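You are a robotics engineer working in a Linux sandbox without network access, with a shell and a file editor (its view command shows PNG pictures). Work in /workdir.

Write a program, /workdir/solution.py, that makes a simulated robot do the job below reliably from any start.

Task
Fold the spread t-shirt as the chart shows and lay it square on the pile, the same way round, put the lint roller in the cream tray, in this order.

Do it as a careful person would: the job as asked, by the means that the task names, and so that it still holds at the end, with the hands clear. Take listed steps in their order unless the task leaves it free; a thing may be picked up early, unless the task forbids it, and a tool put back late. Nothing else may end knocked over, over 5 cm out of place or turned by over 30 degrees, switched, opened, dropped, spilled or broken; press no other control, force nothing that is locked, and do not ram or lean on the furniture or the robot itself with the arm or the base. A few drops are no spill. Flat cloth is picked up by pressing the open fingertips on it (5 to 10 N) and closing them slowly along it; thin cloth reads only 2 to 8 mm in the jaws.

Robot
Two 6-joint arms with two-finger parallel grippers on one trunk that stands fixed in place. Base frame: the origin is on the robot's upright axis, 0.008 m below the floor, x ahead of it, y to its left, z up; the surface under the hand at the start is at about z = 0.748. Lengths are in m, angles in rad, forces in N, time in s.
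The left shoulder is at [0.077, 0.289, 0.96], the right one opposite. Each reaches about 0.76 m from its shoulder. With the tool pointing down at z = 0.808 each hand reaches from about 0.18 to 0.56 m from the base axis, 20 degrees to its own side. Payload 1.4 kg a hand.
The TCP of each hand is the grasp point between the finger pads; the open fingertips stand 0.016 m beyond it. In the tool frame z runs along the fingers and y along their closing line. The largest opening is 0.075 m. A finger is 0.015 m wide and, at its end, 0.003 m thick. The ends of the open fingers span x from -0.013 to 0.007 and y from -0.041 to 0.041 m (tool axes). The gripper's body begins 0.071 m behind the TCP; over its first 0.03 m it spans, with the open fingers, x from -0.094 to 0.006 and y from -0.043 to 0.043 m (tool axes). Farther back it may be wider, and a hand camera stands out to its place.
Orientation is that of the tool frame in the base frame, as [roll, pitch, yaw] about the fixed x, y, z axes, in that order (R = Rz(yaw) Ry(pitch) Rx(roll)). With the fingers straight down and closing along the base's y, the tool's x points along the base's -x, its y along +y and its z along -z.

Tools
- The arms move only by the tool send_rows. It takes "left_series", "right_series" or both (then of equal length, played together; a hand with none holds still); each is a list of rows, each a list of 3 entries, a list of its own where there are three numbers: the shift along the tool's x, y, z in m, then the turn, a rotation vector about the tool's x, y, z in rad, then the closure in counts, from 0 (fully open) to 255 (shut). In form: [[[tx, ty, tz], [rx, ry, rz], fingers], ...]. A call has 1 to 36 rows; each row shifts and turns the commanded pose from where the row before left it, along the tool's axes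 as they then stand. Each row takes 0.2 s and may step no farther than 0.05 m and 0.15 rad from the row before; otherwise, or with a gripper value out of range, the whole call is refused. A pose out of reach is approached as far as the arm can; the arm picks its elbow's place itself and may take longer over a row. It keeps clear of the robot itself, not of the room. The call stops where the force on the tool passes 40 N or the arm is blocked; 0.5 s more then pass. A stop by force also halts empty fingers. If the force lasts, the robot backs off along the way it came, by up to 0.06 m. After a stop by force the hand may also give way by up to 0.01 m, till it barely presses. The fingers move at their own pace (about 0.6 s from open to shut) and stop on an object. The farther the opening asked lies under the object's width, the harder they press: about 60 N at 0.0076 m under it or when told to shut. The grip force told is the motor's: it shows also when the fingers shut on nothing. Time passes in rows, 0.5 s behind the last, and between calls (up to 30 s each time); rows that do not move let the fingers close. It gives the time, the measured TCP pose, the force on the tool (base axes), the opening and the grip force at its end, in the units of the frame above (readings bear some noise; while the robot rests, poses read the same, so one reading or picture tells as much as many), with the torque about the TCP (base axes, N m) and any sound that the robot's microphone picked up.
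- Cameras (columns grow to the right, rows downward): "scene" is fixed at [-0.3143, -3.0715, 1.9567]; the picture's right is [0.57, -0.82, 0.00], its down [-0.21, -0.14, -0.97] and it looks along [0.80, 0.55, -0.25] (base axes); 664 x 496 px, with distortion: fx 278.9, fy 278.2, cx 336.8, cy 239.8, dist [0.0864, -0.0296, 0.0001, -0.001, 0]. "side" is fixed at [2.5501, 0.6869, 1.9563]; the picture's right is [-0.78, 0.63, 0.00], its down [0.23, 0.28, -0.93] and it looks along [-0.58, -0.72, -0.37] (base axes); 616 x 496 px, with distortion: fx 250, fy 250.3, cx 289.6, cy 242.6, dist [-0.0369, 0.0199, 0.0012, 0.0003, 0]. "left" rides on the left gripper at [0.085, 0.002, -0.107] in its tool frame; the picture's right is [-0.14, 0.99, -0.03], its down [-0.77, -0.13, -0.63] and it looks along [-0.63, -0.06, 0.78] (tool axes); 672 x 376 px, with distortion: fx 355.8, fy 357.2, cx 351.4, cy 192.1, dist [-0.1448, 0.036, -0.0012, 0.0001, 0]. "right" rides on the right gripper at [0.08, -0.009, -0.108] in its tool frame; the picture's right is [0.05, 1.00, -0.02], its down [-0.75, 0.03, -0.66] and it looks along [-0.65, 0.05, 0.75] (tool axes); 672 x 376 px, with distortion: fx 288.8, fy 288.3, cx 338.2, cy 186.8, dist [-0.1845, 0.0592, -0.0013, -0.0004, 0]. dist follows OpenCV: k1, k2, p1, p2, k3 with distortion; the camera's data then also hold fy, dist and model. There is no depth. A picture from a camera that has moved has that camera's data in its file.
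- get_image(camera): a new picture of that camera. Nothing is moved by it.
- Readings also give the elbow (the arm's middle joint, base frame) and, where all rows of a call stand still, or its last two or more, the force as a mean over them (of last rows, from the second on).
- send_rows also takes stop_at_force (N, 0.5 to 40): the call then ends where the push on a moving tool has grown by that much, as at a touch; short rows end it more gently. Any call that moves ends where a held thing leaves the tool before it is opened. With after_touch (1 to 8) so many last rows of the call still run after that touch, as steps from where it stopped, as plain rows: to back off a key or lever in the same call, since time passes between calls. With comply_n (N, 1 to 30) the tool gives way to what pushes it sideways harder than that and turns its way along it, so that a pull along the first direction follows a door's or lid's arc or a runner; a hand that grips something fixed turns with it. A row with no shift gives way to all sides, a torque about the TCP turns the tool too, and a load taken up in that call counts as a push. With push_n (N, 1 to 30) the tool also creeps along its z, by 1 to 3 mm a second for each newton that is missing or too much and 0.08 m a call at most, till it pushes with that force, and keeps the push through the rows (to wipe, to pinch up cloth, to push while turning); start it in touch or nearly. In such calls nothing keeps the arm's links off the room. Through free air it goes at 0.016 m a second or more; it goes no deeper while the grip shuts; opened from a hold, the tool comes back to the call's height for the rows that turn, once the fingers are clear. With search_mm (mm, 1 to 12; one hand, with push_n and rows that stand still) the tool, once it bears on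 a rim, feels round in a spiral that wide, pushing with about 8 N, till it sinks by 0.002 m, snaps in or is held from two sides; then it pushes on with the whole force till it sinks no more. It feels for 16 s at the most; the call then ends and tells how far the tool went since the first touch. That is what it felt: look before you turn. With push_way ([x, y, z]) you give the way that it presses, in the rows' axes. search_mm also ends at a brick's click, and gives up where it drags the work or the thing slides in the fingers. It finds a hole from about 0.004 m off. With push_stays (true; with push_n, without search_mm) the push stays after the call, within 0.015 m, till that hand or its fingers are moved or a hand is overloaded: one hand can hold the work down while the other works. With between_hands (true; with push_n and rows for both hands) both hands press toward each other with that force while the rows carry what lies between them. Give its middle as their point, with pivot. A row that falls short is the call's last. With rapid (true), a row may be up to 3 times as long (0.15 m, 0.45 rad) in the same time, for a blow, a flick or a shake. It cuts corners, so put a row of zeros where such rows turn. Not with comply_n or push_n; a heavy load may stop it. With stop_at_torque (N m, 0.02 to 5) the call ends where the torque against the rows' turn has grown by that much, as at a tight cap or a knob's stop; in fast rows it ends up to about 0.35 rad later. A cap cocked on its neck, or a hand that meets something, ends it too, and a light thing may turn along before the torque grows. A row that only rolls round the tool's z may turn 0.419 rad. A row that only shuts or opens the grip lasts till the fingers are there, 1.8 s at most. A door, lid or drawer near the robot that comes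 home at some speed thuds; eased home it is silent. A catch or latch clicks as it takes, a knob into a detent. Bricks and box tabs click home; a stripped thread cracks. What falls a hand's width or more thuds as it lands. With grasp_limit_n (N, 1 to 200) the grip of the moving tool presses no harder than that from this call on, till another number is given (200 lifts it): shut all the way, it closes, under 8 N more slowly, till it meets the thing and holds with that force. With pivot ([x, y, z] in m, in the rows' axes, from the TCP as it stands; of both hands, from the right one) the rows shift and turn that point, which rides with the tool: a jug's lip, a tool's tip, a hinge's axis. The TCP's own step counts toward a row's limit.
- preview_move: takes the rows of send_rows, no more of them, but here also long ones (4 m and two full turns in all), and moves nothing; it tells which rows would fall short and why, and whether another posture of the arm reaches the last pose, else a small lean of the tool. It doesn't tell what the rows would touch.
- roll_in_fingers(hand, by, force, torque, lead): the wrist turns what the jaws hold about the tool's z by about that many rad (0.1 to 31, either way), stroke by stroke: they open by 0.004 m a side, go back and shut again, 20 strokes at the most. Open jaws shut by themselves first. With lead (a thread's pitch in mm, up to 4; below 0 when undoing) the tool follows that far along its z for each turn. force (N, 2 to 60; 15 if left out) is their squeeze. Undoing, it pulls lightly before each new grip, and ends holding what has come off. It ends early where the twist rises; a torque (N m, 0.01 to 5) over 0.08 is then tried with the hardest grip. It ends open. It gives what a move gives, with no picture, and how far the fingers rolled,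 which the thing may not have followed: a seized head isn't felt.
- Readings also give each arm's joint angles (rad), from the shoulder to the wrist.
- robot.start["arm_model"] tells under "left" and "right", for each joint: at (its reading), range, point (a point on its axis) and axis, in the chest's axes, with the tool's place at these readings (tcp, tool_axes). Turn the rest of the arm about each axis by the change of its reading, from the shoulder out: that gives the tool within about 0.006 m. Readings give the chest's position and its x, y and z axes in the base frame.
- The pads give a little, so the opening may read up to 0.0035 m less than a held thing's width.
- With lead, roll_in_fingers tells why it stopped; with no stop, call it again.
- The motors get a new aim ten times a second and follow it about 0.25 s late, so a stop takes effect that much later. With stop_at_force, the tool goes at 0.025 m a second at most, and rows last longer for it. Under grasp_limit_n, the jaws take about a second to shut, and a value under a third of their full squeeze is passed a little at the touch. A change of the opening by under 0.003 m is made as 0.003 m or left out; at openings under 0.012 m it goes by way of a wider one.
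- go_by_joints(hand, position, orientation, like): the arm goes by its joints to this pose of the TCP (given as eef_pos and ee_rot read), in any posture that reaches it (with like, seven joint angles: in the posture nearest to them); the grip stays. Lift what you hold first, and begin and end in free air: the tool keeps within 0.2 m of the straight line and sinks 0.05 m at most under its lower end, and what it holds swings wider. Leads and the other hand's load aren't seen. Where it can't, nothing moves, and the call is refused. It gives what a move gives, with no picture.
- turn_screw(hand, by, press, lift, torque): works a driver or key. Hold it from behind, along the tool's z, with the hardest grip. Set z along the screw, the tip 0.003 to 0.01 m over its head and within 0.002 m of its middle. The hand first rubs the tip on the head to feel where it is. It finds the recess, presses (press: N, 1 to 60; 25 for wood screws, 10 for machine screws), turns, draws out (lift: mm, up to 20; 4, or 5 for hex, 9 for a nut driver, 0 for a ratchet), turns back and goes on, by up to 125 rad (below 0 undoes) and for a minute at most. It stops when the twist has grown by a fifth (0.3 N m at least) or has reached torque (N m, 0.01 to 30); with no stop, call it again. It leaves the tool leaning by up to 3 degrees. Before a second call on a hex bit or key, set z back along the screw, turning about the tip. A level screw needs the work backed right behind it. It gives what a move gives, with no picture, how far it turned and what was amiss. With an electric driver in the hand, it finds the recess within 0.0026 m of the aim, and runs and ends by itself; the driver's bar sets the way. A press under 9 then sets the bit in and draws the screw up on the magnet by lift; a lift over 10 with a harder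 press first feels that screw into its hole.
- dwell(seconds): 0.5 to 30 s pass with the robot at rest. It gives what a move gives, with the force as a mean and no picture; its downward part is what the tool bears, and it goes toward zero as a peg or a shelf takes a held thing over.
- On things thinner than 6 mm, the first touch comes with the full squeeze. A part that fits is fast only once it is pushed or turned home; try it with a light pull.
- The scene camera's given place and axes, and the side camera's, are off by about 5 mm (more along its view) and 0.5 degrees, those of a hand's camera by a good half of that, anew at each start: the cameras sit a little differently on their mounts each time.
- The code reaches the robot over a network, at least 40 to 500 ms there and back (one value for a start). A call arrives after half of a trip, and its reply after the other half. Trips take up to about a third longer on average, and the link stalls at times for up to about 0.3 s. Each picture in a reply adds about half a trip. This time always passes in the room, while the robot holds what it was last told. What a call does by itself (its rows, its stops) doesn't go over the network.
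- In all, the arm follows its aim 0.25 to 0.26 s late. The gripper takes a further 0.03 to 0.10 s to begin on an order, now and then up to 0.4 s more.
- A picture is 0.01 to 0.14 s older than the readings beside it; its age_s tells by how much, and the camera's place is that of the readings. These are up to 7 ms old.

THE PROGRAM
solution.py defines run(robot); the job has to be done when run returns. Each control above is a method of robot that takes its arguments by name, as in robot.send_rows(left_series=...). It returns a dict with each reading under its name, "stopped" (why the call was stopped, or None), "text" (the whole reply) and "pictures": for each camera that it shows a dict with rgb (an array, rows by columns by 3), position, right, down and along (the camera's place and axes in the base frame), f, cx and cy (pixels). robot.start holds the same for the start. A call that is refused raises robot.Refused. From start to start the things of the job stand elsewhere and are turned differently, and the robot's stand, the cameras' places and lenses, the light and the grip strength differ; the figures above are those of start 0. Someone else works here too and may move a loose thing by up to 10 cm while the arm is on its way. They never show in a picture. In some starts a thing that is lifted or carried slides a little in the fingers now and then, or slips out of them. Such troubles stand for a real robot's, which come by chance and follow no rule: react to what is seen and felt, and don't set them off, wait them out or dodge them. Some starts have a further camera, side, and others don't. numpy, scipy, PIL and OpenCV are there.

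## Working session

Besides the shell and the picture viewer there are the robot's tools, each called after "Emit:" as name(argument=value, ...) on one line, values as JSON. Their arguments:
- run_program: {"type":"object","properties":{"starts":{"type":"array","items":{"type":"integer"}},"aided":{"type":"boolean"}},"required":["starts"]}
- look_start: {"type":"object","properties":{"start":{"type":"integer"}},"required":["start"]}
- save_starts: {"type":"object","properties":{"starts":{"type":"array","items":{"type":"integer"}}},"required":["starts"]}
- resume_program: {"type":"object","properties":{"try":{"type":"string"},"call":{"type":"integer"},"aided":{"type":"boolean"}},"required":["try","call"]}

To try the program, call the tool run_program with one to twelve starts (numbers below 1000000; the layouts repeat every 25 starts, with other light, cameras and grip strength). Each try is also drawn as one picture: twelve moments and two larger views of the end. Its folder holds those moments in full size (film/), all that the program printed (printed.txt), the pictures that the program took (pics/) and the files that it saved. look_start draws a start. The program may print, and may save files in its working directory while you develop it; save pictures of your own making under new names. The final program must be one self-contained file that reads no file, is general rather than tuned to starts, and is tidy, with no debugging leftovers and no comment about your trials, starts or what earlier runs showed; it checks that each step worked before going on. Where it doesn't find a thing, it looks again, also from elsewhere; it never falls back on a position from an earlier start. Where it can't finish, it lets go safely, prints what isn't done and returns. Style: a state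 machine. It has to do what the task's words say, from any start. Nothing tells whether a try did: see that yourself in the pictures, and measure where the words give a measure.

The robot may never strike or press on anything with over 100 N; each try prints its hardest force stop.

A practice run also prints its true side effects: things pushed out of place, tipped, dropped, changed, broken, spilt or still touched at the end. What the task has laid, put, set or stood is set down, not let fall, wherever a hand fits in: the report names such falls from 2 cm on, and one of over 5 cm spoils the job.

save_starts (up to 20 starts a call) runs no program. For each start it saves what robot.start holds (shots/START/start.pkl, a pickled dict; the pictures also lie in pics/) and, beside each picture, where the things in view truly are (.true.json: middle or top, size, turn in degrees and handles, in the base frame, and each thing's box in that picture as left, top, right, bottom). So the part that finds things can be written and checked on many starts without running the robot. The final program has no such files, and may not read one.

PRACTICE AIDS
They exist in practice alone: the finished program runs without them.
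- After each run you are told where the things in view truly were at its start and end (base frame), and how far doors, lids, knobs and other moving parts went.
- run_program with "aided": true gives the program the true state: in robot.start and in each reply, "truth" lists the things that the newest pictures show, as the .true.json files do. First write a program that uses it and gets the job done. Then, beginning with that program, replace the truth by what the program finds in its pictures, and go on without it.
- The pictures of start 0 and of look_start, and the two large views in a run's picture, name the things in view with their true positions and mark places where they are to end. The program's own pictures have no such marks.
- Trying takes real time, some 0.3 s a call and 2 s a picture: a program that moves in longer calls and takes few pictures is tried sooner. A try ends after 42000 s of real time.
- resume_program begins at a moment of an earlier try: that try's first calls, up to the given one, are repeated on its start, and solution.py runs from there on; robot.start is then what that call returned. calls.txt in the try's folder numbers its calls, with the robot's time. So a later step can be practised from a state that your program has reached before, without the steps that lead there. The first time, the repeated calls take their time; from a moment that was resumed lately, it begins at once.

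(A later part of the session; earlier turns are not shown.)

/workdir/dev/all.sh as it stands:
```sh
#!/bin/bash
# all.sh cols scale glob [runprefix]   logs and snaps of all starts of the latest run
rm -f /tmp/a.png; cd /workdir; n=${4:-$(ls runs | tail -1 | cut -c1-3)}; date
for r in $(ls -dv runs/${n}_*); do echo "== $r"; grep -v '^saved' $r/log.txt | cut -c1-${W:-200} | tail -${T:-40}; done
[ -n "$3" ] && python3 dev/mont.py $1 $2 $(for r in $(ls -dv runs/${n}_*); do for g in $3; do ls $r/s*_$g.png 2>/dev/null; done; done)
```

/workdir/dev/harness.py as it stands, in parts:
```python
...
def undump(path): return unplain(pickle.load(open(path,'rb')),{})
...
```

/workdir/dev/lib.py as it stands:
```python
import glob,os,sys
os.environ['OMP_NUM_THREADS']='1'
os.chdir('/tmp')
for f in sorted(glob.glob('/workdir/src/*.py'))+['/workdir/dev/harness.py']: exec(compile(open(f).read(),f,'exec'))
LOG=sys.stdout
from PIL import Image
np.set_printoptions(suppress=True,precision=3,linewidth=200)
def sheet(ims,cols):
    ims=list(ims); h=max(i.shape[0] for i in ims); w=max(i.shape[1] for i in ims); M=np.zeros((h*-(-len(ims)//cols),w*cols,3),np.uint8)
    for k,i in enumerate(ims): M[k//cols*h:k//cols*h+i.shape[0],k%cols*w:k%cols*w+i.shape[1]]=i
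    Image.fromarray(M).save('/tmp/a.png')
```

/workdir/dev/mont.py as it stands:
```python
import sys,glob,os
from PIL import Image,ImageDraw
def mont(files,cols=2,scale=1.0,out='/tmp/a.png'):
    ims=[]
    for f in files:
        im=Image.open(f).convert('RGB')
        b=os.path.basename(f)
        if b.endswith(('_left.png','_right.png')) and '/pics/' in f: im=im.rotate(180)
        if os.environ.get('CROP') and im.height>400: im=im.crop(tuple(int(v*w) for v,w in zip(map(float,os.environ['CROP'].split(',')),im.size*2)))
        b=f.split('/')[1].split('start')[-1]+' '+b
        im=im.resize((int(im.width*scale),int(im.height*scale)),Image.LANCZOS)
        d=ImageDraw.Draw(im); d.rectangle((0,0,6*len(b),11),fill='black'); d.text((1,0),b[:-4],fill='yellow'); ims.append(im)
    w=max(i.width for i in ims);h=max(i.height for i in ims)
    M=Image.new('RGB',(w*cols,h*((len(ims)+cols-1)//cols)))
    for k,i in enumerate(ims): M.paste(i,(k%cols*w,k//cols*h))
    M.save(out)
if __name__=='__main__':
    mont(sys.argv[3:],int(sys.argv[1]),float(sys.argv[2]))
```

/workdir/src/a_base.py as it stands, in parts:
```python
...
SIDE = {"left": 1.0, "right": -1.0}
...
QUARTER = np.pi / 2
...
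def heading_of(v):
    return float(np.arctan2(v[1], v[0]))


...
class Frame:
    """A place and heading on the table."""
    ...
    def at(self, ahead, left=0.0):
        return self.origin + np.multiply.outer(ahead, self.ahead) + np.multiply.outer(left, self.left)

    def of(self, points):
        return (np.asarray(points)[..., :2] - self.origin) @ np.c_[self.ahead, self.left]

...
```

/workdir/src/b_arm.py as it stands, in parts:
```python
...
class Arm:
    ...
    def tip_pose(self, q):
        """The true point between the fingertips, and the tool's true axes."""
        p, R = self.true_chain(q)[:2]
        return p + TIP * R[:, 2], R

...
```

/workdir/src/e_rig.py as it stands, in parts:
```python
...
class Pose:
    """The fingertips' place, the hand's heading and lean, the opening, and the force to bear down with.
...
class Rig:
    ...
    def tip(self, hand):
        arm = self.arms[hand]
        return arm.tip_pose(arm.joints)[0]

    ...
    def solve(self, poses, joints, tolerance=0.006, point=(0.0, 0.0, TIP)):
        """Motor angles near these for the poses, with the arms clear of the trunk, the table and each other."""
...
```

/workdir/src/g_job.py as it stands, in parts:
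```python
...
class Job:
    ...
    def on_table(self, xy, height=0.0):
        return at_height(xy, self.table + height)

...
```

```bash
cd /workdir && cat runs/024_start1/log.txt | cut -c1-220; ls runs/024_start1; grep -H -E 'EXC|!!' runs/024_*/log.txt | cut -c1-330; T=0 dev/all.sh 4 1 "final" >/dev/null
```

```text
variant (0.08, 0.11, False)
survey 0
 fit packet [0.447, -0.228] -5.8 [0.236, 0.186] 1.0
 fit shirt_ [0.321, 0.183] -1.3 [0.999] 1.0
turn_face_down 24
 shut [('r', 3.5, [1, -2, -3])]
 fit shirt_ [0.215, 0.132] 28.9 [1.004] 1.0
 shut [('l', 3.2, [-4, -1, -1])]
fold_far_side 40
 fit half_f [0.336, 0.002] 85.9 [0.075, 0.086] 0.99
 shut [('l', 2.6, [-8, 2, -3]), ('r', 2.9, [-5, -2, -3])]
fold_hem 53
 fit strip_ [0.342, 0.005] 85.3 [0.155, 0.171, 0.426] 0.98
 shut [('l', 5.2, [0, 1, 0])]
swing_round 66
 fit packet [0.366, 0.309] 83.8 [0.225, 0.168] 1.0
stack 77
 fit packet [0.371, 0.119] 194.3 [0.228, 0.169] 1.0
 shut [('l', 1.7, [-1, -2, 2]), ('r', 4.6, [-3, -2, 0])]
[[0.567, -0.138, 0.835], [0.591, -0.267, 0.85], [0.587, -0.197, 0.865], [0.561, -0.192, 0.816]] [0.601, -0.256, 0.802] 0.11 1.049
end 92
[[0.54, -0.13, 0.783], [0.505, -0.278, 0.807], [0.516, -0.196, 0.821], [0.516, -0.199, 0.806]] [0.566, -0.263, 0.806] 0.32 0.841
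at_fold_far_side.pkl
at_fold_hem.pkl
at_stack.pkl
at_swing_round.pkl
at_turn_face_down.pkl
calls.txt
extra.pkl
film
film.png
log.txt
pics
printed.txt
s024_survey-pack.png
s024_survey-shir.png
s033_turn_face_down-shir.png
s046_fold_far_side-half.png
s059_fold_hem-stri.png
s072_swing_round-pack.png
s083_stack-pack.png
s089_hang.png
s094_end.png
s100_final.png
solution.py
survey.pkl
v033_turn_face_down.pkl
v046_fold_far_side.pkl
v059_fold_hem.pkl
v072_swing_round.pkl
v083_stack.pkl
v100_end.pkl
runs/024_start20/log.txt:   !! call 88 ['left hand out of reach, approached as far as the arm can: row 35 (row 35: the arm would meet the other arm; short by 0.004 m and 0.017 rad)'] {'left_series': 0.0618753, 'right_series': 0.0989853}
runs/024_start20/log.txt:EXC [('drive', 1209), ('stack', 1108), ('move', 756), ('send', 829), ('call', 846)] Trouble('left hand out of reach, approached as far as the arm can: row 35 (row 35: the arm would meet the other arm; short by 0.004 m and 0.017 rad)')
runs/024_start5/log.txt:EXC [('drive', 1209), ('fold_far_side', 1048), ('take_edge', 889), ('check_hold', 896)] Slip('the right hand has no hold of the cloth')
runs/024_start7/log.txt:   !! call 88 ['stopped in row 5 (left hand): the held thing left the tool; the commanded pose is now the measured one'] {'left_series': 0.0638788, 'right_series': 0.0467603}
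runs/024_start7/log.txt:EXC [('drive', 1209), ('stack', 1108), ('move', 756), ('send', 829), ('call', 846)] Slip('stopped in row 5 (left hand): the held thing left the tool; the commanded pose is now the measured one')
```

View /tmp/a.png

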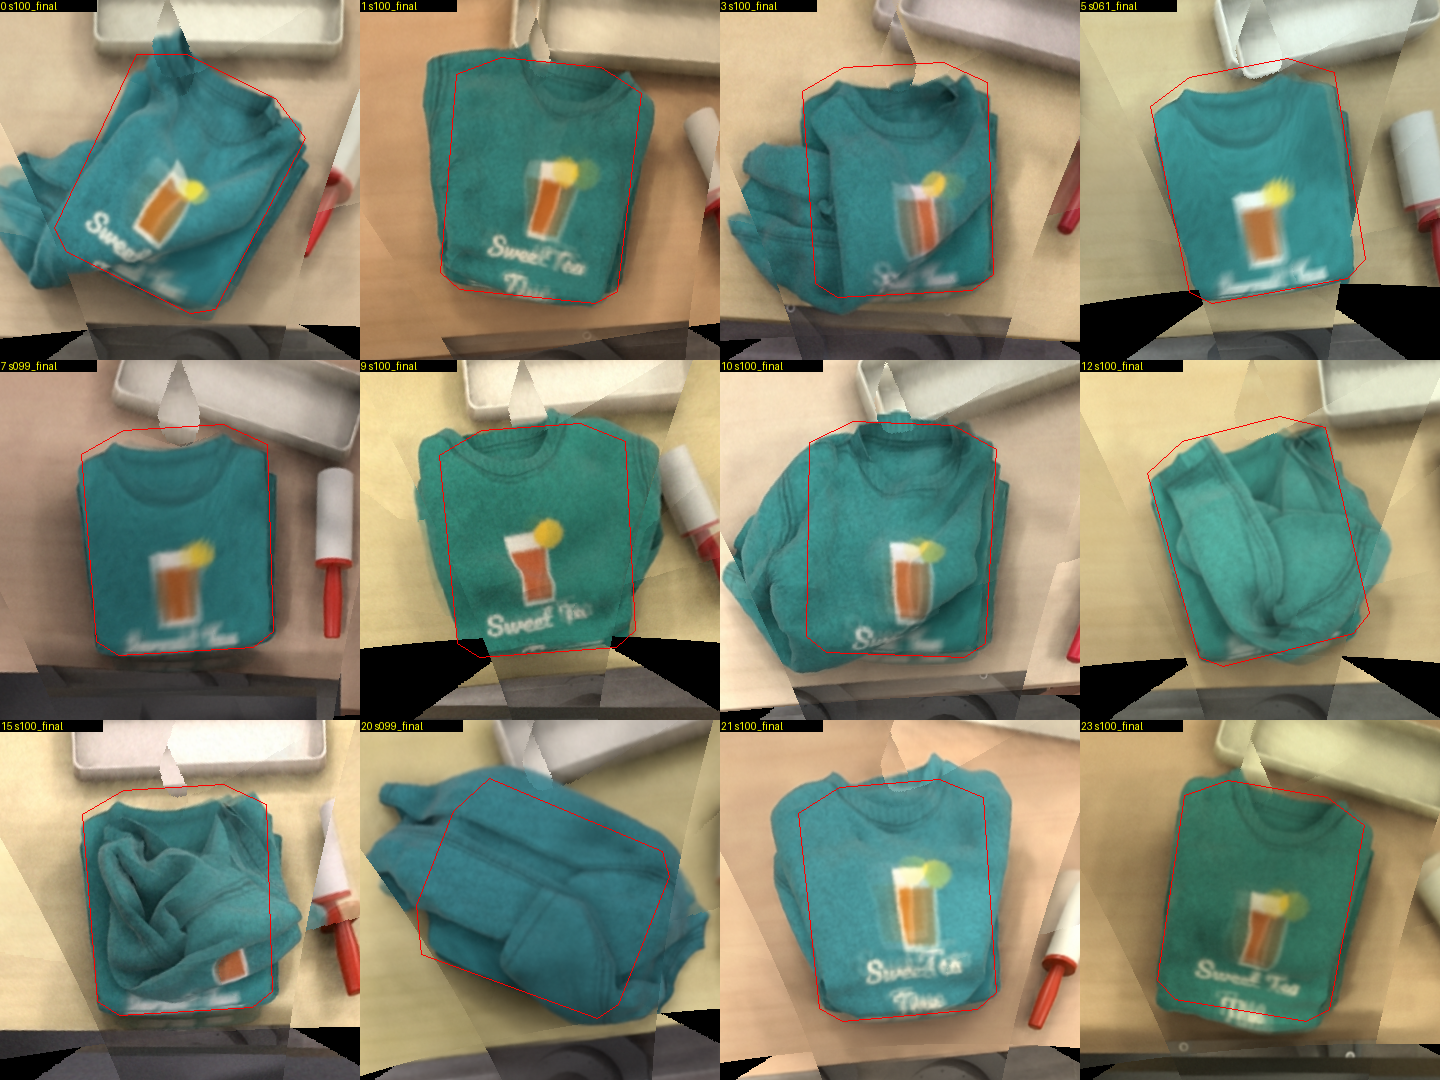

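```bash
cd /workdir && for s in 1 5 7 9 21 23 0 3 10 12 15 20; do echo "== $s"; grep -vE '^(survey|turn_|fold_|swing|stack|end)' runs/024_start$s/log.txt | cut -c1-150 | head -14 | tr '\n' ';' | sed 's/ fit//g; s/ shut//g; s/, /,/g'; echo; done; python3 dev/mont.py 5 .9 $(for s in 1 7 9 21 23; do ls runs/024_start$s/s*{half,stri,round-pack,stack-pack,final}.png; done)
```

```text
== 1
variant (0.08,0.11,False); packet [0.447,-0.228] -5.8 [0.236,0.186] 1.0; shirt_ [0.321,0.183] -1.3 [0.999] 1.0; [('r',3.5,[1,-2,-3])]; shirt_ [0.215,0.132] 28.9 [1.004] 1.0; [('l',3.2,[-4,-1,-1])]; half_f [0.336,0.002] 85.9 [0.075,0.086] 0.99; [('l',2.6,[-8,2,-3]),('r',2.9,[-5,-2,-3])]; strip_ [0.342,0.005] 85.3 [0.155,0.171,0.426] 0.98; [('l',5.2,[0,1,0])]; packet [0.366,0.309] 83.8 [0.225,0.168] 1.0; packet [0.371,0.119] 194.3 [0.228,0.169] 1.0; [('l',1.7,[-1,-2,2]),('r',4.6,[-3,-2,0])];[[0.567,-0.138,0.835],[0.591,-0.267,0.85],[0.587,-0.197,0.865],[0.561,-0.192,0.816]] [0.601,-0.256,0.802] 0.11 1.049;
== 5
variant (0.088,0.11,False); packet [0.352,-0.248] 10.6 [0.227,0.187] 1.0; shirt_ [0.255,0.146] -1.4 [1.005] 1.0; [('r',3.2,[3,2,-2])]; shirt_ [0.208,0.143] 28.9 [1.015] 1.0; [('l',3.2,[-5,0,-2])]; half_f [0.346,0.008] 87.8 [0.086,0.089] 0.99; [('l',2.7,[-8,2,-3]),('r',0.0,[-6,1,6])];EXC [('drive',1209),('fold_far_side',1048),('take_edge',889),('check_hold',896)] Slip('the right hand has no hold of the cloth');[[0.5,0.001,0.748],[0.341,0.012,0.759],[0.432,0.354,0.755],[0.612,0.332,0.752]] [0.376,0.432,0.748] 0.76 0.768;
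== 7
variant (0.08,0.07,False); packet [0.306,-0.297] 3.2 [0.224,0.186] 1.0; shirt_ [0.283,0.19] -11.8 [1.008] 1.0; [('r',3.2,[0,-3,-7])]; shirt_ [0.209,0.141] 27.2 [1.015] 1.0; [('l',2.7,[-2,0,-2])]; half_f [0.341,0.012] 86.5 [0.082,0.085] 0.98; [('l',2.1,[-3,0,-2]),('r',3.2,[1,-2,-3])]; strip_ [0.344,0.01] 86.0 [0.152,0.174,0.429] 0.99; [('l',3.8,[0,2,-1])]; packet [0.365,0.317] 85.3 [0.23,0.171] 1.01; packet [0.372,0.123] 193.4 [0.232,0.173] 1.0; [('l',1.1,[-4,-1,1]),('r',8.0,[-5,-3,-2])];   !! call 88 ['stopped in row 5 (left hand): the held thing left the tool; the commanded pose is now the measured one'] {'left_series': 0.0638788,'r;
== 9
variant (0.088,0.15,False); packet [0.327,-0.164] 4.3 [0.226,0.187] 1.0; shirt_ [0.227,0.203] 21.7 [1.011] 1.0; [('r',2.9,[-1,0,-2])]; shirt_ [0.209,0.147] 29.4 [1.014] 0.97; [('l',2.9,[-3,-2,-3])]; half_f [0.348,0.015] 89.6 [0.087,0.09] 1.0; [('l',3.6,[-5,0,-4]),('r',1.9,[-7,0,1])]; strip_ [0.356,0.01] 90.8 [0.179,0.164,0.437] 1.0; [('l',2.9,[-4,4,-6])]; packet [0.351,0.33] 90.0 [0.219,0.175] 1.0; packet [0.371,0.117] 191.4 [0.219,0.176] 1.0; [('l',3.6,[-4,-2,1]),('r',1.9,[-3,1,4])];[[0.442,-0.064,0.828],[0.402,-0.228,0.83],[0.46,-0.166,0.819],[0.456,-0.179,0.882]] [0.475,-0.105,0.813] 0.12 1.039;
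== 21
variant (0.08,0.15,False); packet [0.425,-0.156] 5.0 [0.233,0.186] 1.0; shirt_ [0.331,0.221] 15.7 [1.006] 0.99; [('r',3.2,[-3,-1,-1])]; shirt_ [0.217,0.129] 31.8 [1.015] 1.0; [('l',3.0,[-2,0,5])]; half_f [0.334,0.01] 85.3 [0.069,0.088] 0.99; [('l',1.8,[-4,0,4]),('r',2.3,[-7,-2,-3])]; strip_ [0.351,0.003] 86.9 [0.156,0.178,0.436] 0.98; [('l',3.2,[1,0,0])]; packet [0.367,0.313] 86.6 [0.234,0.172] 0.99; packet [0.365,0.118] 192.1 [0.236,0.174] 1.0; [('l',1.6,[0,-4,2]),('r',1.9,[1,-1,1])];[[0.521,-0.042,0.842],[0.481,-0.221,0.844],[0.526,-0.167,0.808],[0.534,-0.162,0.84]] [0.54,-0.122,0.807] 0.14 1.041;
== 23
variant (0.088,0.07,False); packet [0.32,-0.225] -9.6 [0.224,0.183] 1.0; shirt_ [0.263,0.226] 0.3 [1.003] 1.0; [('r',3.0,[-1,-2,-7])]; shirt_ [0.209,0.138] 29.6 [1.015] 0.99; [('l',3.3,[-3,-1,-2])]; half_f [0.341,0.014] 87.4 [0.077,0.089] 1.0; [('l',2.6,[-4,1,-3]),('r',3.0,[-1,-4,-6])]; strip_ [0.351,0.007] 87.3 [0.155,0.18,0.432] 0.99; [('l',3.0,[2,2,-1])]; packet [0.365,0.321] 86.9 [0.226,0.177] 1.0; packet [0.375,0.118] 191.2 [0.233,0.178] 0.99; [('l',5.3,[2,-2,3]),('r',6.3,[-5,-2,-4])];[[0.444,-0.208,0.843],[0.425,-0.289,0.855],[0.469,-0.2,0.882],[0.432,-0.307,0.88]] [0.449,-0.262,0.809] 0.09 1.051;
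== 0
variant (0.08,0.07,True); packet [0.383,-0.238] -26.5 [0.23,0.188] 1.0; shirt_ [0.348,0.267] -2.2 [1.009] 1.0; [('r',2.5,[-4,-5,1])]; shirt_ [0.213,0.134] 29.0 [1.018] 0.98; [('l',3.4,[-3,1,1])]; half_f [0.341,0.011] 86.4 [0.081,0.088] 0.99; [('l',2.5,[-7,4,0]),('r',2.1,[-7,-4,-2])]; strip_ [0.347,0.007] 86.2 [0.161,0.173,0.435] 1.0; [('l',2.7,[2,3,-2])]; packet [0.366,0.317] 84.6 [0.23,0.174] 1.0; packet [0.436,0.115] 193.1 [0.231,0.176] 1.0; [('l',1.7,[5,1,1]),('r',2.7,[1,-4,-2])];[[0.411,-0.011,0.76],[0.426,-0.056,0.751],[0.293,-0.129,0.972],[0.363,-0.096,0.934]] [0.244,-0.178,1.038] 0.21 1.066;
== 3
variant (0.088,0.15,True); packet [0.383,-0.248] 2.9 [0.229,0.185] 1.0; shirt_ [0.358,0.223] -5.0 [1.004] 0.99; [('r',3.2,[-3,-1,-2])]; shirt_ [0.215,0.145] 28.9 [1.014] 1.0; [('l',3.0,[-3,-2,-2])]; half_f [0.339,0.027] 88.9 [0.085,0.085] 0.99; [('l',3.5,[-4,-1,-4]),('r',3.2,[-6,0,-3])]; strip_ [0.346,0.025] 88.9 [0.173,0.171,0.429] 1.0; [('l',3.0,[-2,2,-3])]; packet [0.351,0.335] 89.1 [0.219,0.173] 1.0; packet [0.44,0.12] 191.8 [0.224,0.173] 0.99; [('l',1.6,[3,1,-1]),('r',3.5,[5,1,-1])];[[0.375,-0.045,0.741],[0.41,-0.078,0.744],[0.259,-0.191,0.942],[0.265,-0.136,0.917]] [0.245,-0.269,1.021] 0.23 1.051;
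== 10
variant (0.08,0.11,True); packet [0.389,-0.173] -2.1 [0.231,0.188] 1.0; shirt_ [0.301,0.241] 7.3 [1.002] 1.0; [('r',2.8,[-4,-2,-4])]; shirt_ [0.219,0.136] 29.9 [1.011] 1.0; [('l',3.0,[-5,-1,-4])]; half_f [0.331,0.009] 85.1 [0.069,0.09] 0.99; [('l',2.8,[-6,-1,-6]),('r',2.2,[-6,-3,-4])]; strip_ [0.346,0.002] 86.7 [0.154,0.176,0.435] 0.99; [('l',3.4,[0,2,-3])]; packet [0.366,0.318] 84.8 [0.227,0.175] 1.0; packet [0.439,0.118] 191.7 [0.232,0.175] 1.0; [('l',1.8,[-3,3,-3]),('r',2.8,[0,-4,-3])];[[0.387,0.032,0.758],[0.39,0.01,0.747],[0.34,-0.194,0.944],[0.341,-0.094,0.891]] [0.256,-0.163,1.025] 0.23 1.041;
== 12
variant (0.088,0.11,True); packet [0.4,-0.206] 14.6 [0.228,0.184] 1.0; shirt_ [0.287,0.131] 5.9 [1.001] 1.0; [('r',3.0,[1,0,-2])]; shirt_ [0.209,0.138] 29.4 [1.014] 1.0; [('l',3.0,[-4,0,-5])]; half_f [0.339,0.015] 88.7 [0.083,0.084] 0.99; [('l',2.9,[-4,1,-6]),('r',2.3,[-8,-1,-2])]; strip_ [0.355,0.009] 89.6 [0.174,0.176,0.433] 0.99; [('l',2.5,[-1,4,-3])]; packet [0.355,0.324] 89.7 [0.22,0.182] 0.98; packet [0.441,0.119] 191.0 [0.227,0.185] 0.98; [('l',2.7,[10,3,3]),('r',2.9,[1,-3,-1])];[[0.275,-0.212,1.047],[0.293,-0.247,0.919],[0.219,-0.291,0.937],[0.333,-0.249,0.934]] [0.278,-0.312,0.999] 0.17 1.047;
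== 15
variant (0.088,0.07,True); packet [0.31,-0.243] 3.2 [0.225,0.184] 1.0; shirt_ [0.242,0.204] 1.1 [1.002] 1.0; [('r',3.2,[1,-1,-3])]; shirt_ [0.207,0.14] 28.9 [1.013] 1.0; [('l',3.5,[-6,0,-3])]; half_f [0.342,0.007] 87.6 [0.078,0.086] 0.99; [('l',2.6,[-10,1,-4]),('r',2.6,[-5,-3,-5])]; strip_ [0.354,0.004] 88.0 [0.17,0.177,0.433] 0.99; [('l',4.2,[-1,4,-2])]; packet [0.364,0.321] 87.4 [0.225,0.179] 1.0; packet [0.437,0.117] 191.7 [0.225,0.179] 1.0; [('l',1.6,[5,2,0]),('r',3.8,[5,-2,-2])];[[0.187,-0.216,1.023],[0.218,-0.29,0.913],[0.137,-0.317,0.926],[0.232,-0.299,0.965]] [0.171,-0.338,0.992] 0.16 1.05;
== 20
variant (0.08,0.15,True); packet [0.391,-0.186] 68.6 [0.224,0.188] 1.0; shirt_ [0.302,0.17] 14.0 [1.002] 1.0; [('r',3.0,[-1,0,-3])]; shirt_ [0.219,0.131] 29.8 [1.014] 1.0; [('l',3.0,[-3,2,-2])]; half_f [0.33,0.015] 86.3 [0.068,0.078] 0.97; [('l',3.4,[-2,-1,-3]),('r',2.3,[-8,-4,-5])]; strip_ [0.341,0.009] 86.5 [0.15,0.168,0.436] 1.0; [('l',3.4,[-1,-1,-3])]; packet [0.36,0.324] 86.2 [0.226,0.166] 1.0; packet [0.438,0.118] 191.2 [0.229,0.165] 0.99; [('l',2.3,[-2,2,-2]),('r',7.6,[0,-2,-2])];   !! call 88 ['left hand out of reach,approached as far as the arm can: row 35 (row 35: the arm would meet the other arm; short by 0.004 m and 0.017;
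```

View /tmp/a.png

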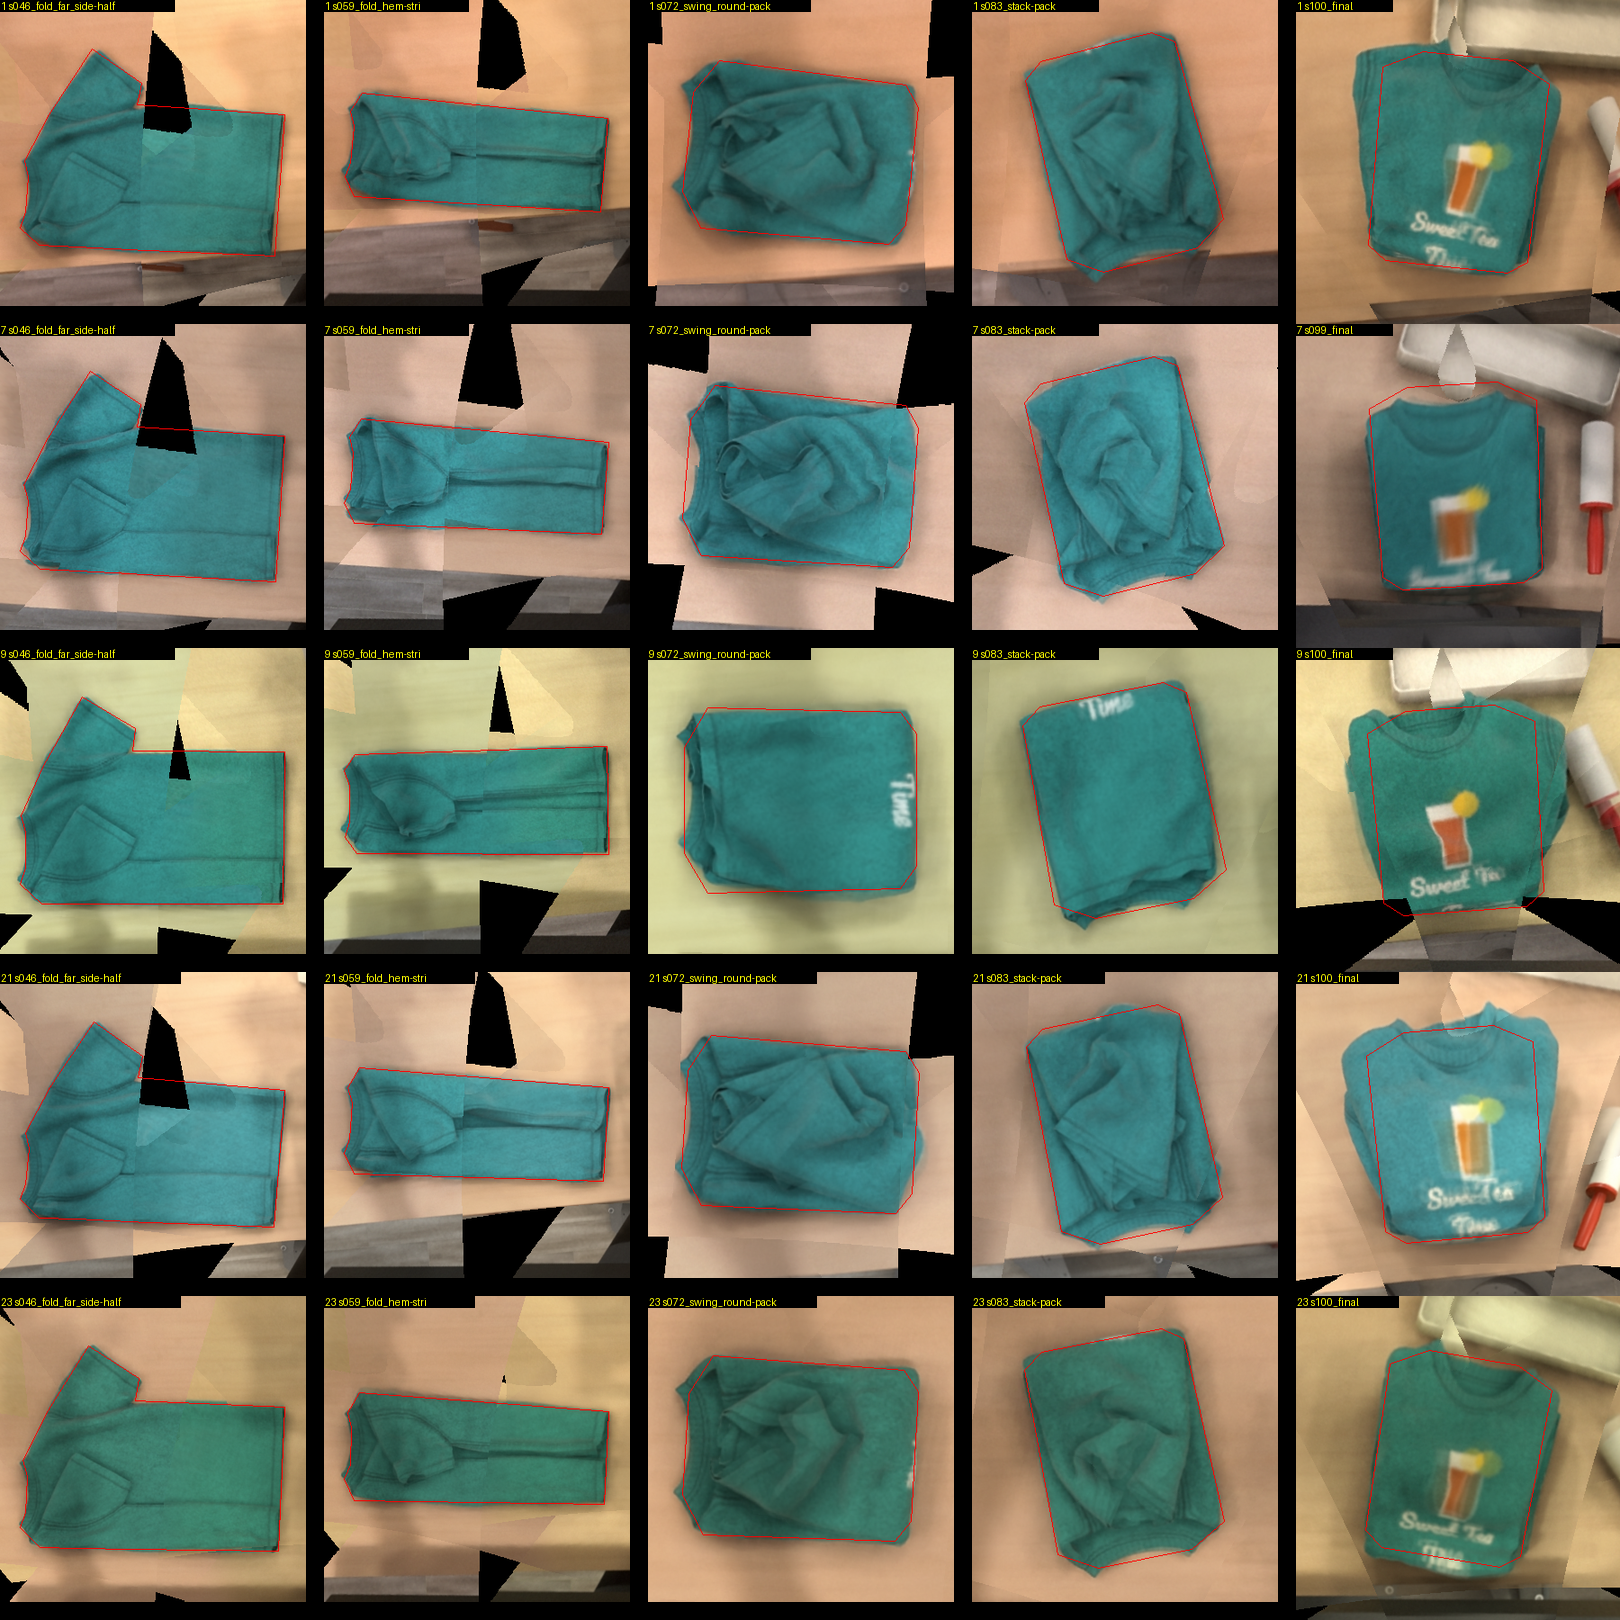

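```bash
cd /workdir && python3 dev/mont.py 6 .75 $(for g in stri round-pack; do for s in 0 3 10 12 15 20; do ls runs/024_start$s/s*$g.png; done; done); cp /tmp/a.png /tmp/b.png; cat dev/mont.py; python3 dev/mont.py 2 1 runs/024_start{1,9,21,23}/s*hang.png
```

```text
import sys,glob,os
from PIL import Image,ImageDraw
def mont(files,cols=2,scale=1.0,out='/tmp/a.png'):
    ims=[]
    for f in files:
        im=Image.open(f).convert('RGB')
        b=os.path.basename(f)
        if b.endswith(('_left.png','_right.png')) and '/pics/' in f: im=im.rotate(180)
        if os.environ.get('CROP') and im.height>400: im=im.crop(tuple(int(v*w) for v,w in zip(map(float,os.environ['CROP'].split(',')),im.size*2)))
        b=f.split('/')[1].split('start')[-1]+' '+b
        im=im.resize((int(im.width*scale),int(im.height*scale)),Image.LANCZOS)
        d=ImageDraw.Draw(im); d.rectangle((0,0,6*len(b),11),fill='black'); d.text((1,0),b[:-4],fill='yellow'); ims.append(im)
    w=max(i.width for i in ims);h=max(i.height for i in ims)
    M=Image.new('RGB',(w*cols,h*((len(ims)+cols-1)//cols)))
    for k,i in enumerate(ims): M.paste(i,(k%cols*w,k//cols*h))
    M.save(out)
if __name__=='__main__':
    mont(sys.argv[3:],int(sys.argv[1]),float(sys.argv[2]))
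```

View /tmp/b.png

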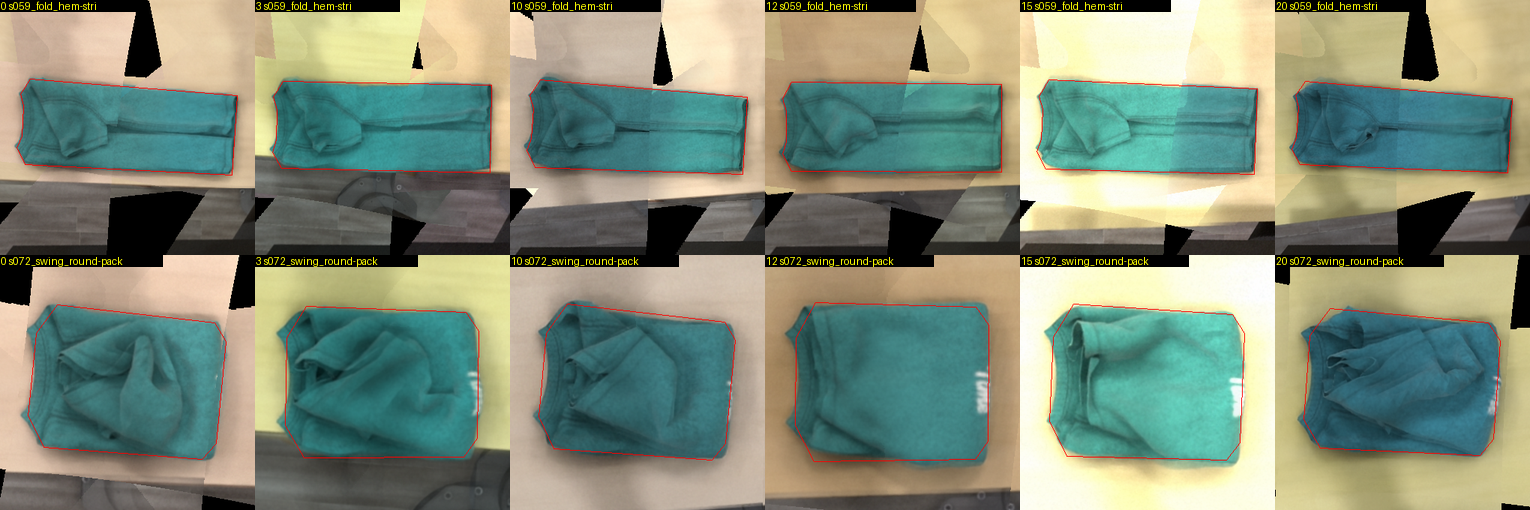

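View /tmp/a.png

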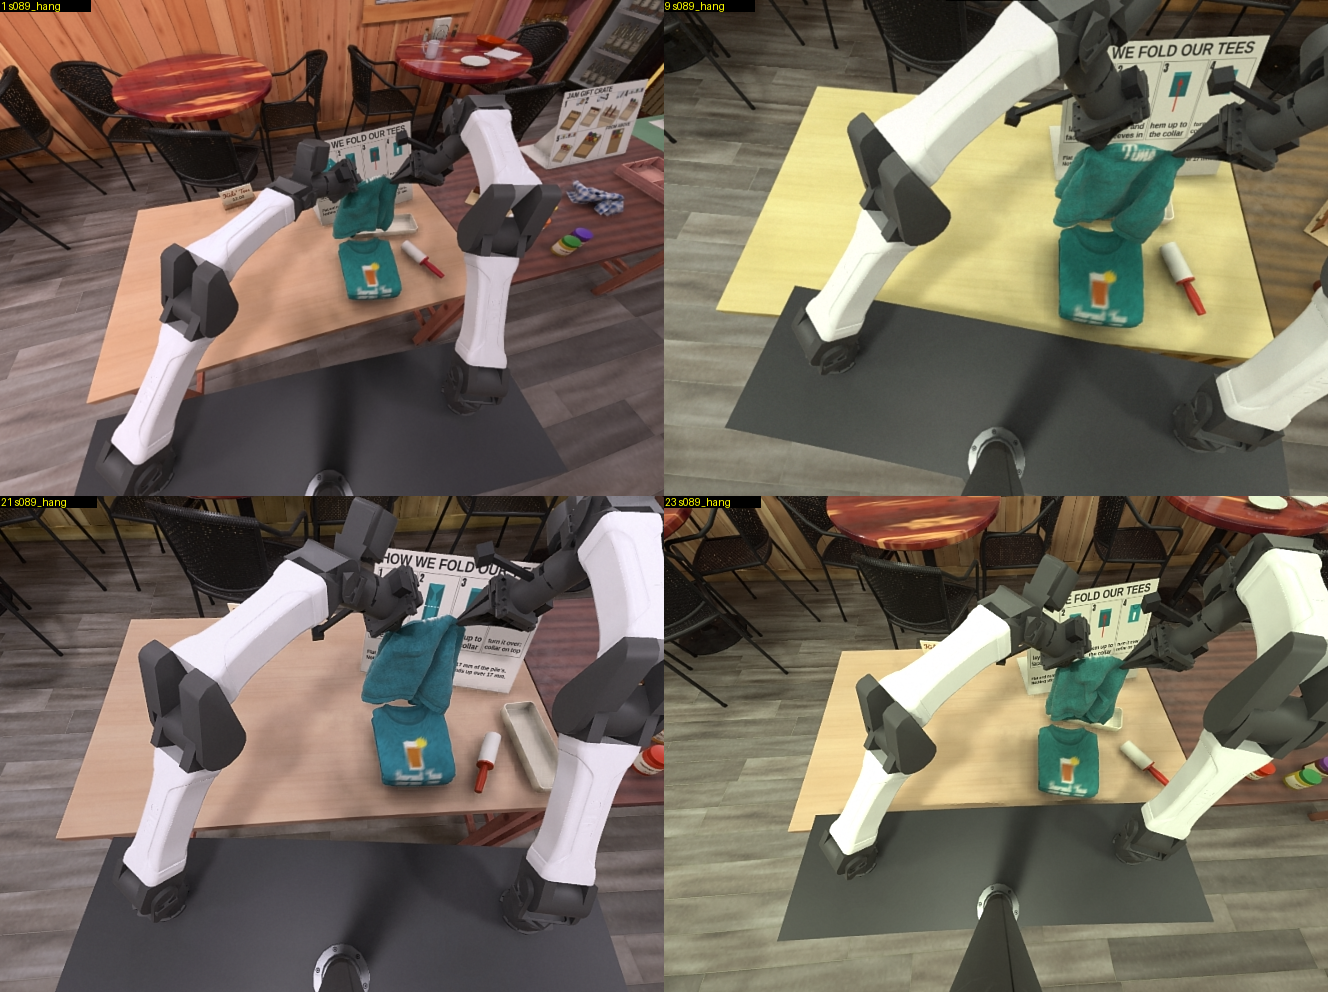

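```bash
cd /workdir && cat > dev/t15.py <<'EOF'
from lib import *
d=undump('/workdir/runs/024_start12/at_fold_hem.pkl'); rig=d['rig']; job=d['job']
def show(q):
    out=[]
    for h in q:
        p,R=rig.arms[h].tip_pose(q[h]); G=Pose.of(p,R,0)
        out.append(f"{h[0]} close{np.degrees(heading_of(R[:,1]))-90:5.0f} tilt{np.degrees(np.arcsin(R[2,1])):5.1f} lean{np.degrees(G.lean).round()} q5 {np.degrees(q[h][5]):.0f}")
    return ' | '.join(out)
def seed(h,pose):
    arm=rig.arms[h]
    start=np.array([heading_of(pose.tip[:2]-arm.foot)*np.sign(arm.axes[0,2]),0.5,1.5,1.0,QUARTER,0.0])
    return rig.solve({h:pose},{h:start},.05)[h]
if __name__=='__main__':
  for sh,org in ((90,(.35,.04)),(60,(.35,.06)),(45,(.34,.08)),(110,(.42,.05))):
    F=Frame(org,np.radians(sh)); print('strip',sh)
    for sgn in (1,-1):
      for hl,hr in ((0,0),(-30,-30),(30,30),(-30,30),(30,-30),(-45,45),(-90,90),(-90,-90),(90,90)):
        P={h:Pose(job.on_table(F.at(0,sgn*SIDE[h]*.055)),F.heading-QUARTER+np.radians(a),-sgn*SIDE[h]*.3*F.left,.046,level=1.) for h,a in (('left',hl),('right',hr))}
        try: q=rig.solve(P,{h:seed(h,P[h]) for h in P}); print(' left near' if sgn>0 else ' left far ',hl,hr,show(q))
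        except Trouble as e: print('  --',sgn,hl,hr)
EOF
cd dev; python3 t15.py; cd ..; sed -n 46,53p runs/024_start5/calls.txt | cut -c1-400
```

```text
strip 90
 left near 0 0 l close    3 tilt  0.0 lean[37.  2.] q5 56 | r close  -31 tilt  0.4 lean[-13.   8.] q5 66
 left near -30 -30 l close  -26 tilt  0.1 lean[ 24. -12.] q5 23 | r close  -40 tilt -0.0 lean[-19.  16.] q5 70
 left near 30 30 l close   12 tilt -0.4 lean[40.  9.] q5 69 | r close   52 tilt  0.4 lean[1. 3.] q5 -7
 left near -30 30 l close  -32 tilt  0.0 lean[ 31. -19.] q5 17 | r close   45 tilt  0.3 lean[1. 2.] q5 -0
 left near 30 -30 l close   27 tilt -0.1 lean[24. 12.] q5 80 | r close  -38 tilt -0.1 lean[-16.  12.] q5 69
 left near -45 45 l close  -41 tilt  0.1 lean[ 27. -23.] q5 7 | r close   44 tilt  0.3 lean[1. 2.] q5 1
 left near -90 90 l close -132 tilt  0.7 lean[19. 20.] q5 -63 | r close -260 tilt  0.4 lean[-6. 30.] q5 -57
 left near -90 -90 l close  -92 tilt  0.4 lean[ -0. -11.] q5 -43 | r close  -71 tilt -0.4 lean[-8. 21.] q5 104
 left near 90 90 l close   83 tilt -0.4 lean[ -3. -25.] q5 115 | r close -259 tilt  0.4 lean[-6. 28.] q5 -59
 left far  0 0 l close   10 tilt -0.1 lean[-19.  -3.] q5 36 | r close    0 tilt  0.0 lean[34.  0.] q5 58
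 left far  -30 -30 l close  -36 tilt -0.5 lean[-8.  5.] q5 -0 | r close   -5 tilt  0.4 lean[41. -3.] q5 67
 left far  30 30 l close   29 tilt  0.1 lean[-25. -13.] q5 48 | r close   27 tilt -0.1 lean[21. 10.] q5 29
 left far  -30 30 l close  -33 tilt -0.3 lean[-9.  5.] q5 3 | r close   29 tilt -0.1 lean[33. 18.] q5 27
 left far  30 -30 l close   31 tilt  0.2 lean[-21. -13.] q5 52 | r close  -26 tilt  0.1 lean[ 22. -11.] q5 86
 left far  -45 45 l close  -47 tilt -0.3 lean[-2.  2.] q5 -10 | r close   40 tilt -0.1 lean[25. 20.] q5 16
 left far  -90 90 l close  -92 tilt -0.3 lean[ -1. -13.] q5 -55 | r close -244 tilt -0.5 lean[ 14. -28.] q5 -43
  -- -1 -90 -90
 left far  90 90 l close   71 tilt  0.4 lean[ -8. -21.] q5 93 | r close -268 tilt -0.4 lean[-0. 11.] q5 -36
strip 60
 left near 0 0 l close  -30 tilt  0.0 lean[ 26. -15.] q5 12 | r close  -35 tilt  0.0 lean[-19.  13.] q5 65
 left near -30 -30 l close  -56 tilt  0.2 lean[ 16. -24.] q5 -15 | r close  -59 tilt -0.1 lean[-13.  22.] q5 89
  -- 1 30 30
 left near -30 30 l close  -61 tilt  0.1 lean[ 17. -31.] q5 -21 | r close   13 tilt  0.4 lean[-2. -0.] q5 28
 left near 30 -30 l close   -3 tilt -0.1 lean[27. -2.] q5 40 | r close  -61 tilt -0.2 lean[-11.  20.] q5 92
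 left near -45 45 l close  -69 tilt  0.1 lean[ 11. -28.] q5 -30 | r close   21 tilt  0.4 lean[-2. -0.] q5 21
 left near -90 90 l close -142 tilt  0.7 lean[20. 15.] q5 -79 | r close   57 tilt  0.5 lean[5. 8.] q5 -12
 left near -90 -90 l close -120 tilt  0.2 lean[0. 0.] q5 -72 | r close  -79 tilt -0.3 lean[-3. 15.] q5 115
 left near 90 90 l close   79 tilt -0.4 lean[ -4. -22.] q5 101 | r close   58 tilt  0.4 lean[ 6. 10.] q5 -13
 left far  0 0 l close    4 tilt -0.4 lean[-15.  -1.] q5 34 | r close   -1 tilt  0.5 lean[43.  0.] q5 63
 left far  -30 -30 l close  -68 tilt -0.9 lean[ 1. -6.] q5 -29 | r close   -7 tilt  0.8 lean[43. -4.] q5 71
 left far  30 30 l close   11 tilt  0.0 lean[-16.  -3.] q5 39 | r close    2 tilt  0.0 lean[41.  1.] q5 60
 left far  -30 30 l close  -64 tilt -0.2 lean[-1.  1.] q5 -24 | r close    8 tilt  0.1 lean[42.  6.] q5 51
 left far  30 -30 l close   18 tilt -0.4 lean[-6. -2.] q5 49 | r close  -17 tilt  0.7 lean[ 42. -12.] q5 85
 left far  -45 45 l close  -72 tilt -0.2 lean[-1.  2.] q5 -31 | r close   17 tilt -0.0 lean[40. 12.] q5 42
 left far  -90 90 l close -127 tilt -0.3 lean[-18. -24.] q5 -97 | r close -236 tilt -1.7 lean[ 16. -20.] q5 -51
  -- -1 -90 -90
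 left far  90 90 l close   52 tilt  0.7 lean[-12. -14.] q5 76 | r close   52 tilt -0.6 lean[15. 19.] q5 6
strip 45
 left near 0 0 l close  -45 tilt -0.0 lean[ 20. -20.] q5 -9 | r close  -45 tilt  0.0 lean[-18.  18.] q5 76
 left near -30 -30 l close  -71 tilt  0.1 lean[  9. -27.] q5 -37 | r close  -74 tilt -0.1 lean[-7. 25.] q5 108
 left near 30 30 l close  -20 tilt -0.1 lean[ 29. -11.] q5 18 | r close  -29 tilt  0.3 lean[-21.  12.] q5 61
 left near -30 30 l close  -70 tilt  0.1 lean[ 10. -29.] q5 -37 | r close  -25 tilt  0.5 lean[-18.   9.] q5 59
 left near 30 -30 l close  -18 tilt -0.1 lean[28. -9.] q5 20 | r close  -76 tilt -0.2 lean[-5. 20.] q5 112
 left near -45 45 l close  -84 tilt  0.1 lean[  3. -30.] q5 -52 | r close    4 tilt  0.4 lean[-6. -0.] q5 38
 left near -90 90 l close -147 tilt  0.7 lean[14.  9.] q5 -92 | r close   46 tilt  0.5 lean[0. 1.] q5 0
 left near -90 -90 l close -145 tilt  0.6 lean[15. 10.] q5 -89 | r close -202 tilt -0.2 lean[-18.   7.] q5 -115
 left near 90 90 l close   64 tilt -0.4 lean[ -9. -20.] q5 79 | r close   43 tilt  0.4 lean[8. 8.] q5 4
 left far  0 0 l close   -3 tilt -0.1 lean[-1. -0.] q5 32 | r close  -35 tilt  0.1 lean[ 39. -27.] q5 113
 left far  -30 -30 l close  -79 tilt -1.2 lean[  1. -13.] q5 -41 | r close   -3 tilt  1.1 lean[44. -1.] q5 68
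 left far  30 30 l close   11 tilt  0.0 lean[-11.  -2.] q5 41 | r close   -2 tilt  0.1 lean[42. -2.] q5 67
 left far  -30 30 l close  -78 tilt -0.5 lean[ 1. -7.] q5 -38 | r close   10 tilt  0.3 lean[43.  8.] q5 51
 left far  30 -30 l close    3 tilt -0.2 lean[ 2. -0.] q5 38 | r close  -36 tilt  0.5 lean[ 38. -27.] q5 115
 left far  -45 45 l close  -87 tilt -0.4 lean[-0. -6.] q5 -46 | r close   14 tilt  0.2 lean[42. 10.] q5 47
  -- -1 -90 90
 left far  -90 -90 l close -126 tilt -0.8 lean[-10. -13.] q5 -89 | r close -175 tilt  0.6 lean[19.  1.] q5 -115
 left far  90 90 l close   46 tilt  0.4 lean[-4. -4.] q5 77 | r close -226 tilt -1.7 lean[ 16. -14.] q5 -60
strip 110
 left near 0 0 l close   -0 tilt -0.4 lean[47. -1.] q5 42 | r close   58 tilt  0.6 lean[10. 17.] q5 -15
 left near -30 -30 l close  -11 tilt -0.0 lean[28. -6.] q5 30 | r close  -66 tilt  0.8 lean[-9. 23.] q5 97
 left near 30 30 l close   13 tilt -0.7 lean[46. 10.] q5 59 | r close   63 tilt  0.6 lean[10. 21.] q5 -20
 left near -30 30 l close  -16 tilt -0.1 lean[ 44. -13.] q5 24 | r close   56 tilt  0.4 lean[10. 16.] q5 -14
 left near 30 -30 l close   45 tilt -1.1 lean[12. 10.] q5 87 | r close  -67 tilt  0.2 lean[-16.  38.] q5 94
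 left near -45 45 l close  -23 tilt  0.1 lean[ 42. -18.] q5 17 | r close   66 tilt  0.3 lean[ 7. 17.] q5 -23
 left near -90 90 l close  -46 tilt  0.4 lean[ 32. -32.] q5 -5 | r close -249 tilt  0.2 lean[-13.  35.] q5 -73
  -- 1 -90 -90
 left near 90 90 l close   88 tilt -0.3 lean[ -1. -30.] q5 115 | r close -249 tilt  0.1 lean[-14.  35.] q5 -74
 left far  0 0 l close   41 tilt -0.3 lean[-14. -13.] q5 58 | r close   18 tilt  0.0 lean[32. 10.] q5 29
 left far  -30 -30 l close  -30 tilt -0.5 lean[-2.  1.] q5 -1 | r close    5 tilt  0.3 lean[42.  4.] q5 43
 left far  30 30 l close   49 tilt  0.2 lean[-17. -20.] q5 62 | r close   46 tilt -0.1 lean[19. 19.] q5 1
 left far  -30 30 l close  -25 tilt -0.3 lean[-2.  1.] q5 3 | r close   51 tilt -0.1 lean[22. 27.] q5 -4
 left far  30 -30 l close   50 tilt  0.2 lean[-16. -19.] q5 64 | r close   -6 tilt  0.1 lean[25. -3.] q5 55
 left far  -45 45 l close  -25 tilt -0.3 lean[-2.  1.] q5 3 | r close   61 tilt -0.1 lean[16. 29.] q5 -13
 left far  -90 90 l close  -72 tilt -0.2 lean[  4. -11.] q5 -42 | r close -234 tilt -0.3 lean[ 23. -30.] q5 -57
 left far  -90 -90 l close  -71 tilt -0.6 lean[  5. -16.] q5 -42 | r close  -79 tilt  0.5 lean[-4. 25.] q5 115
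 left far  90 90 l close   88 tilt  0.4 lean[ -1. -22.] q5 105 | r close -244 tilt -0.5 lean[-2.  6.] q5 -66
46 78.6 s get_image
47 81.7 s send_rows
48 84.1 s send_rows
49 85.1 s send_rows
50 86.1 s send_rows
51 86.2 s get_image
52 87.7 s send_rows
53 89.1 s send_rows
```

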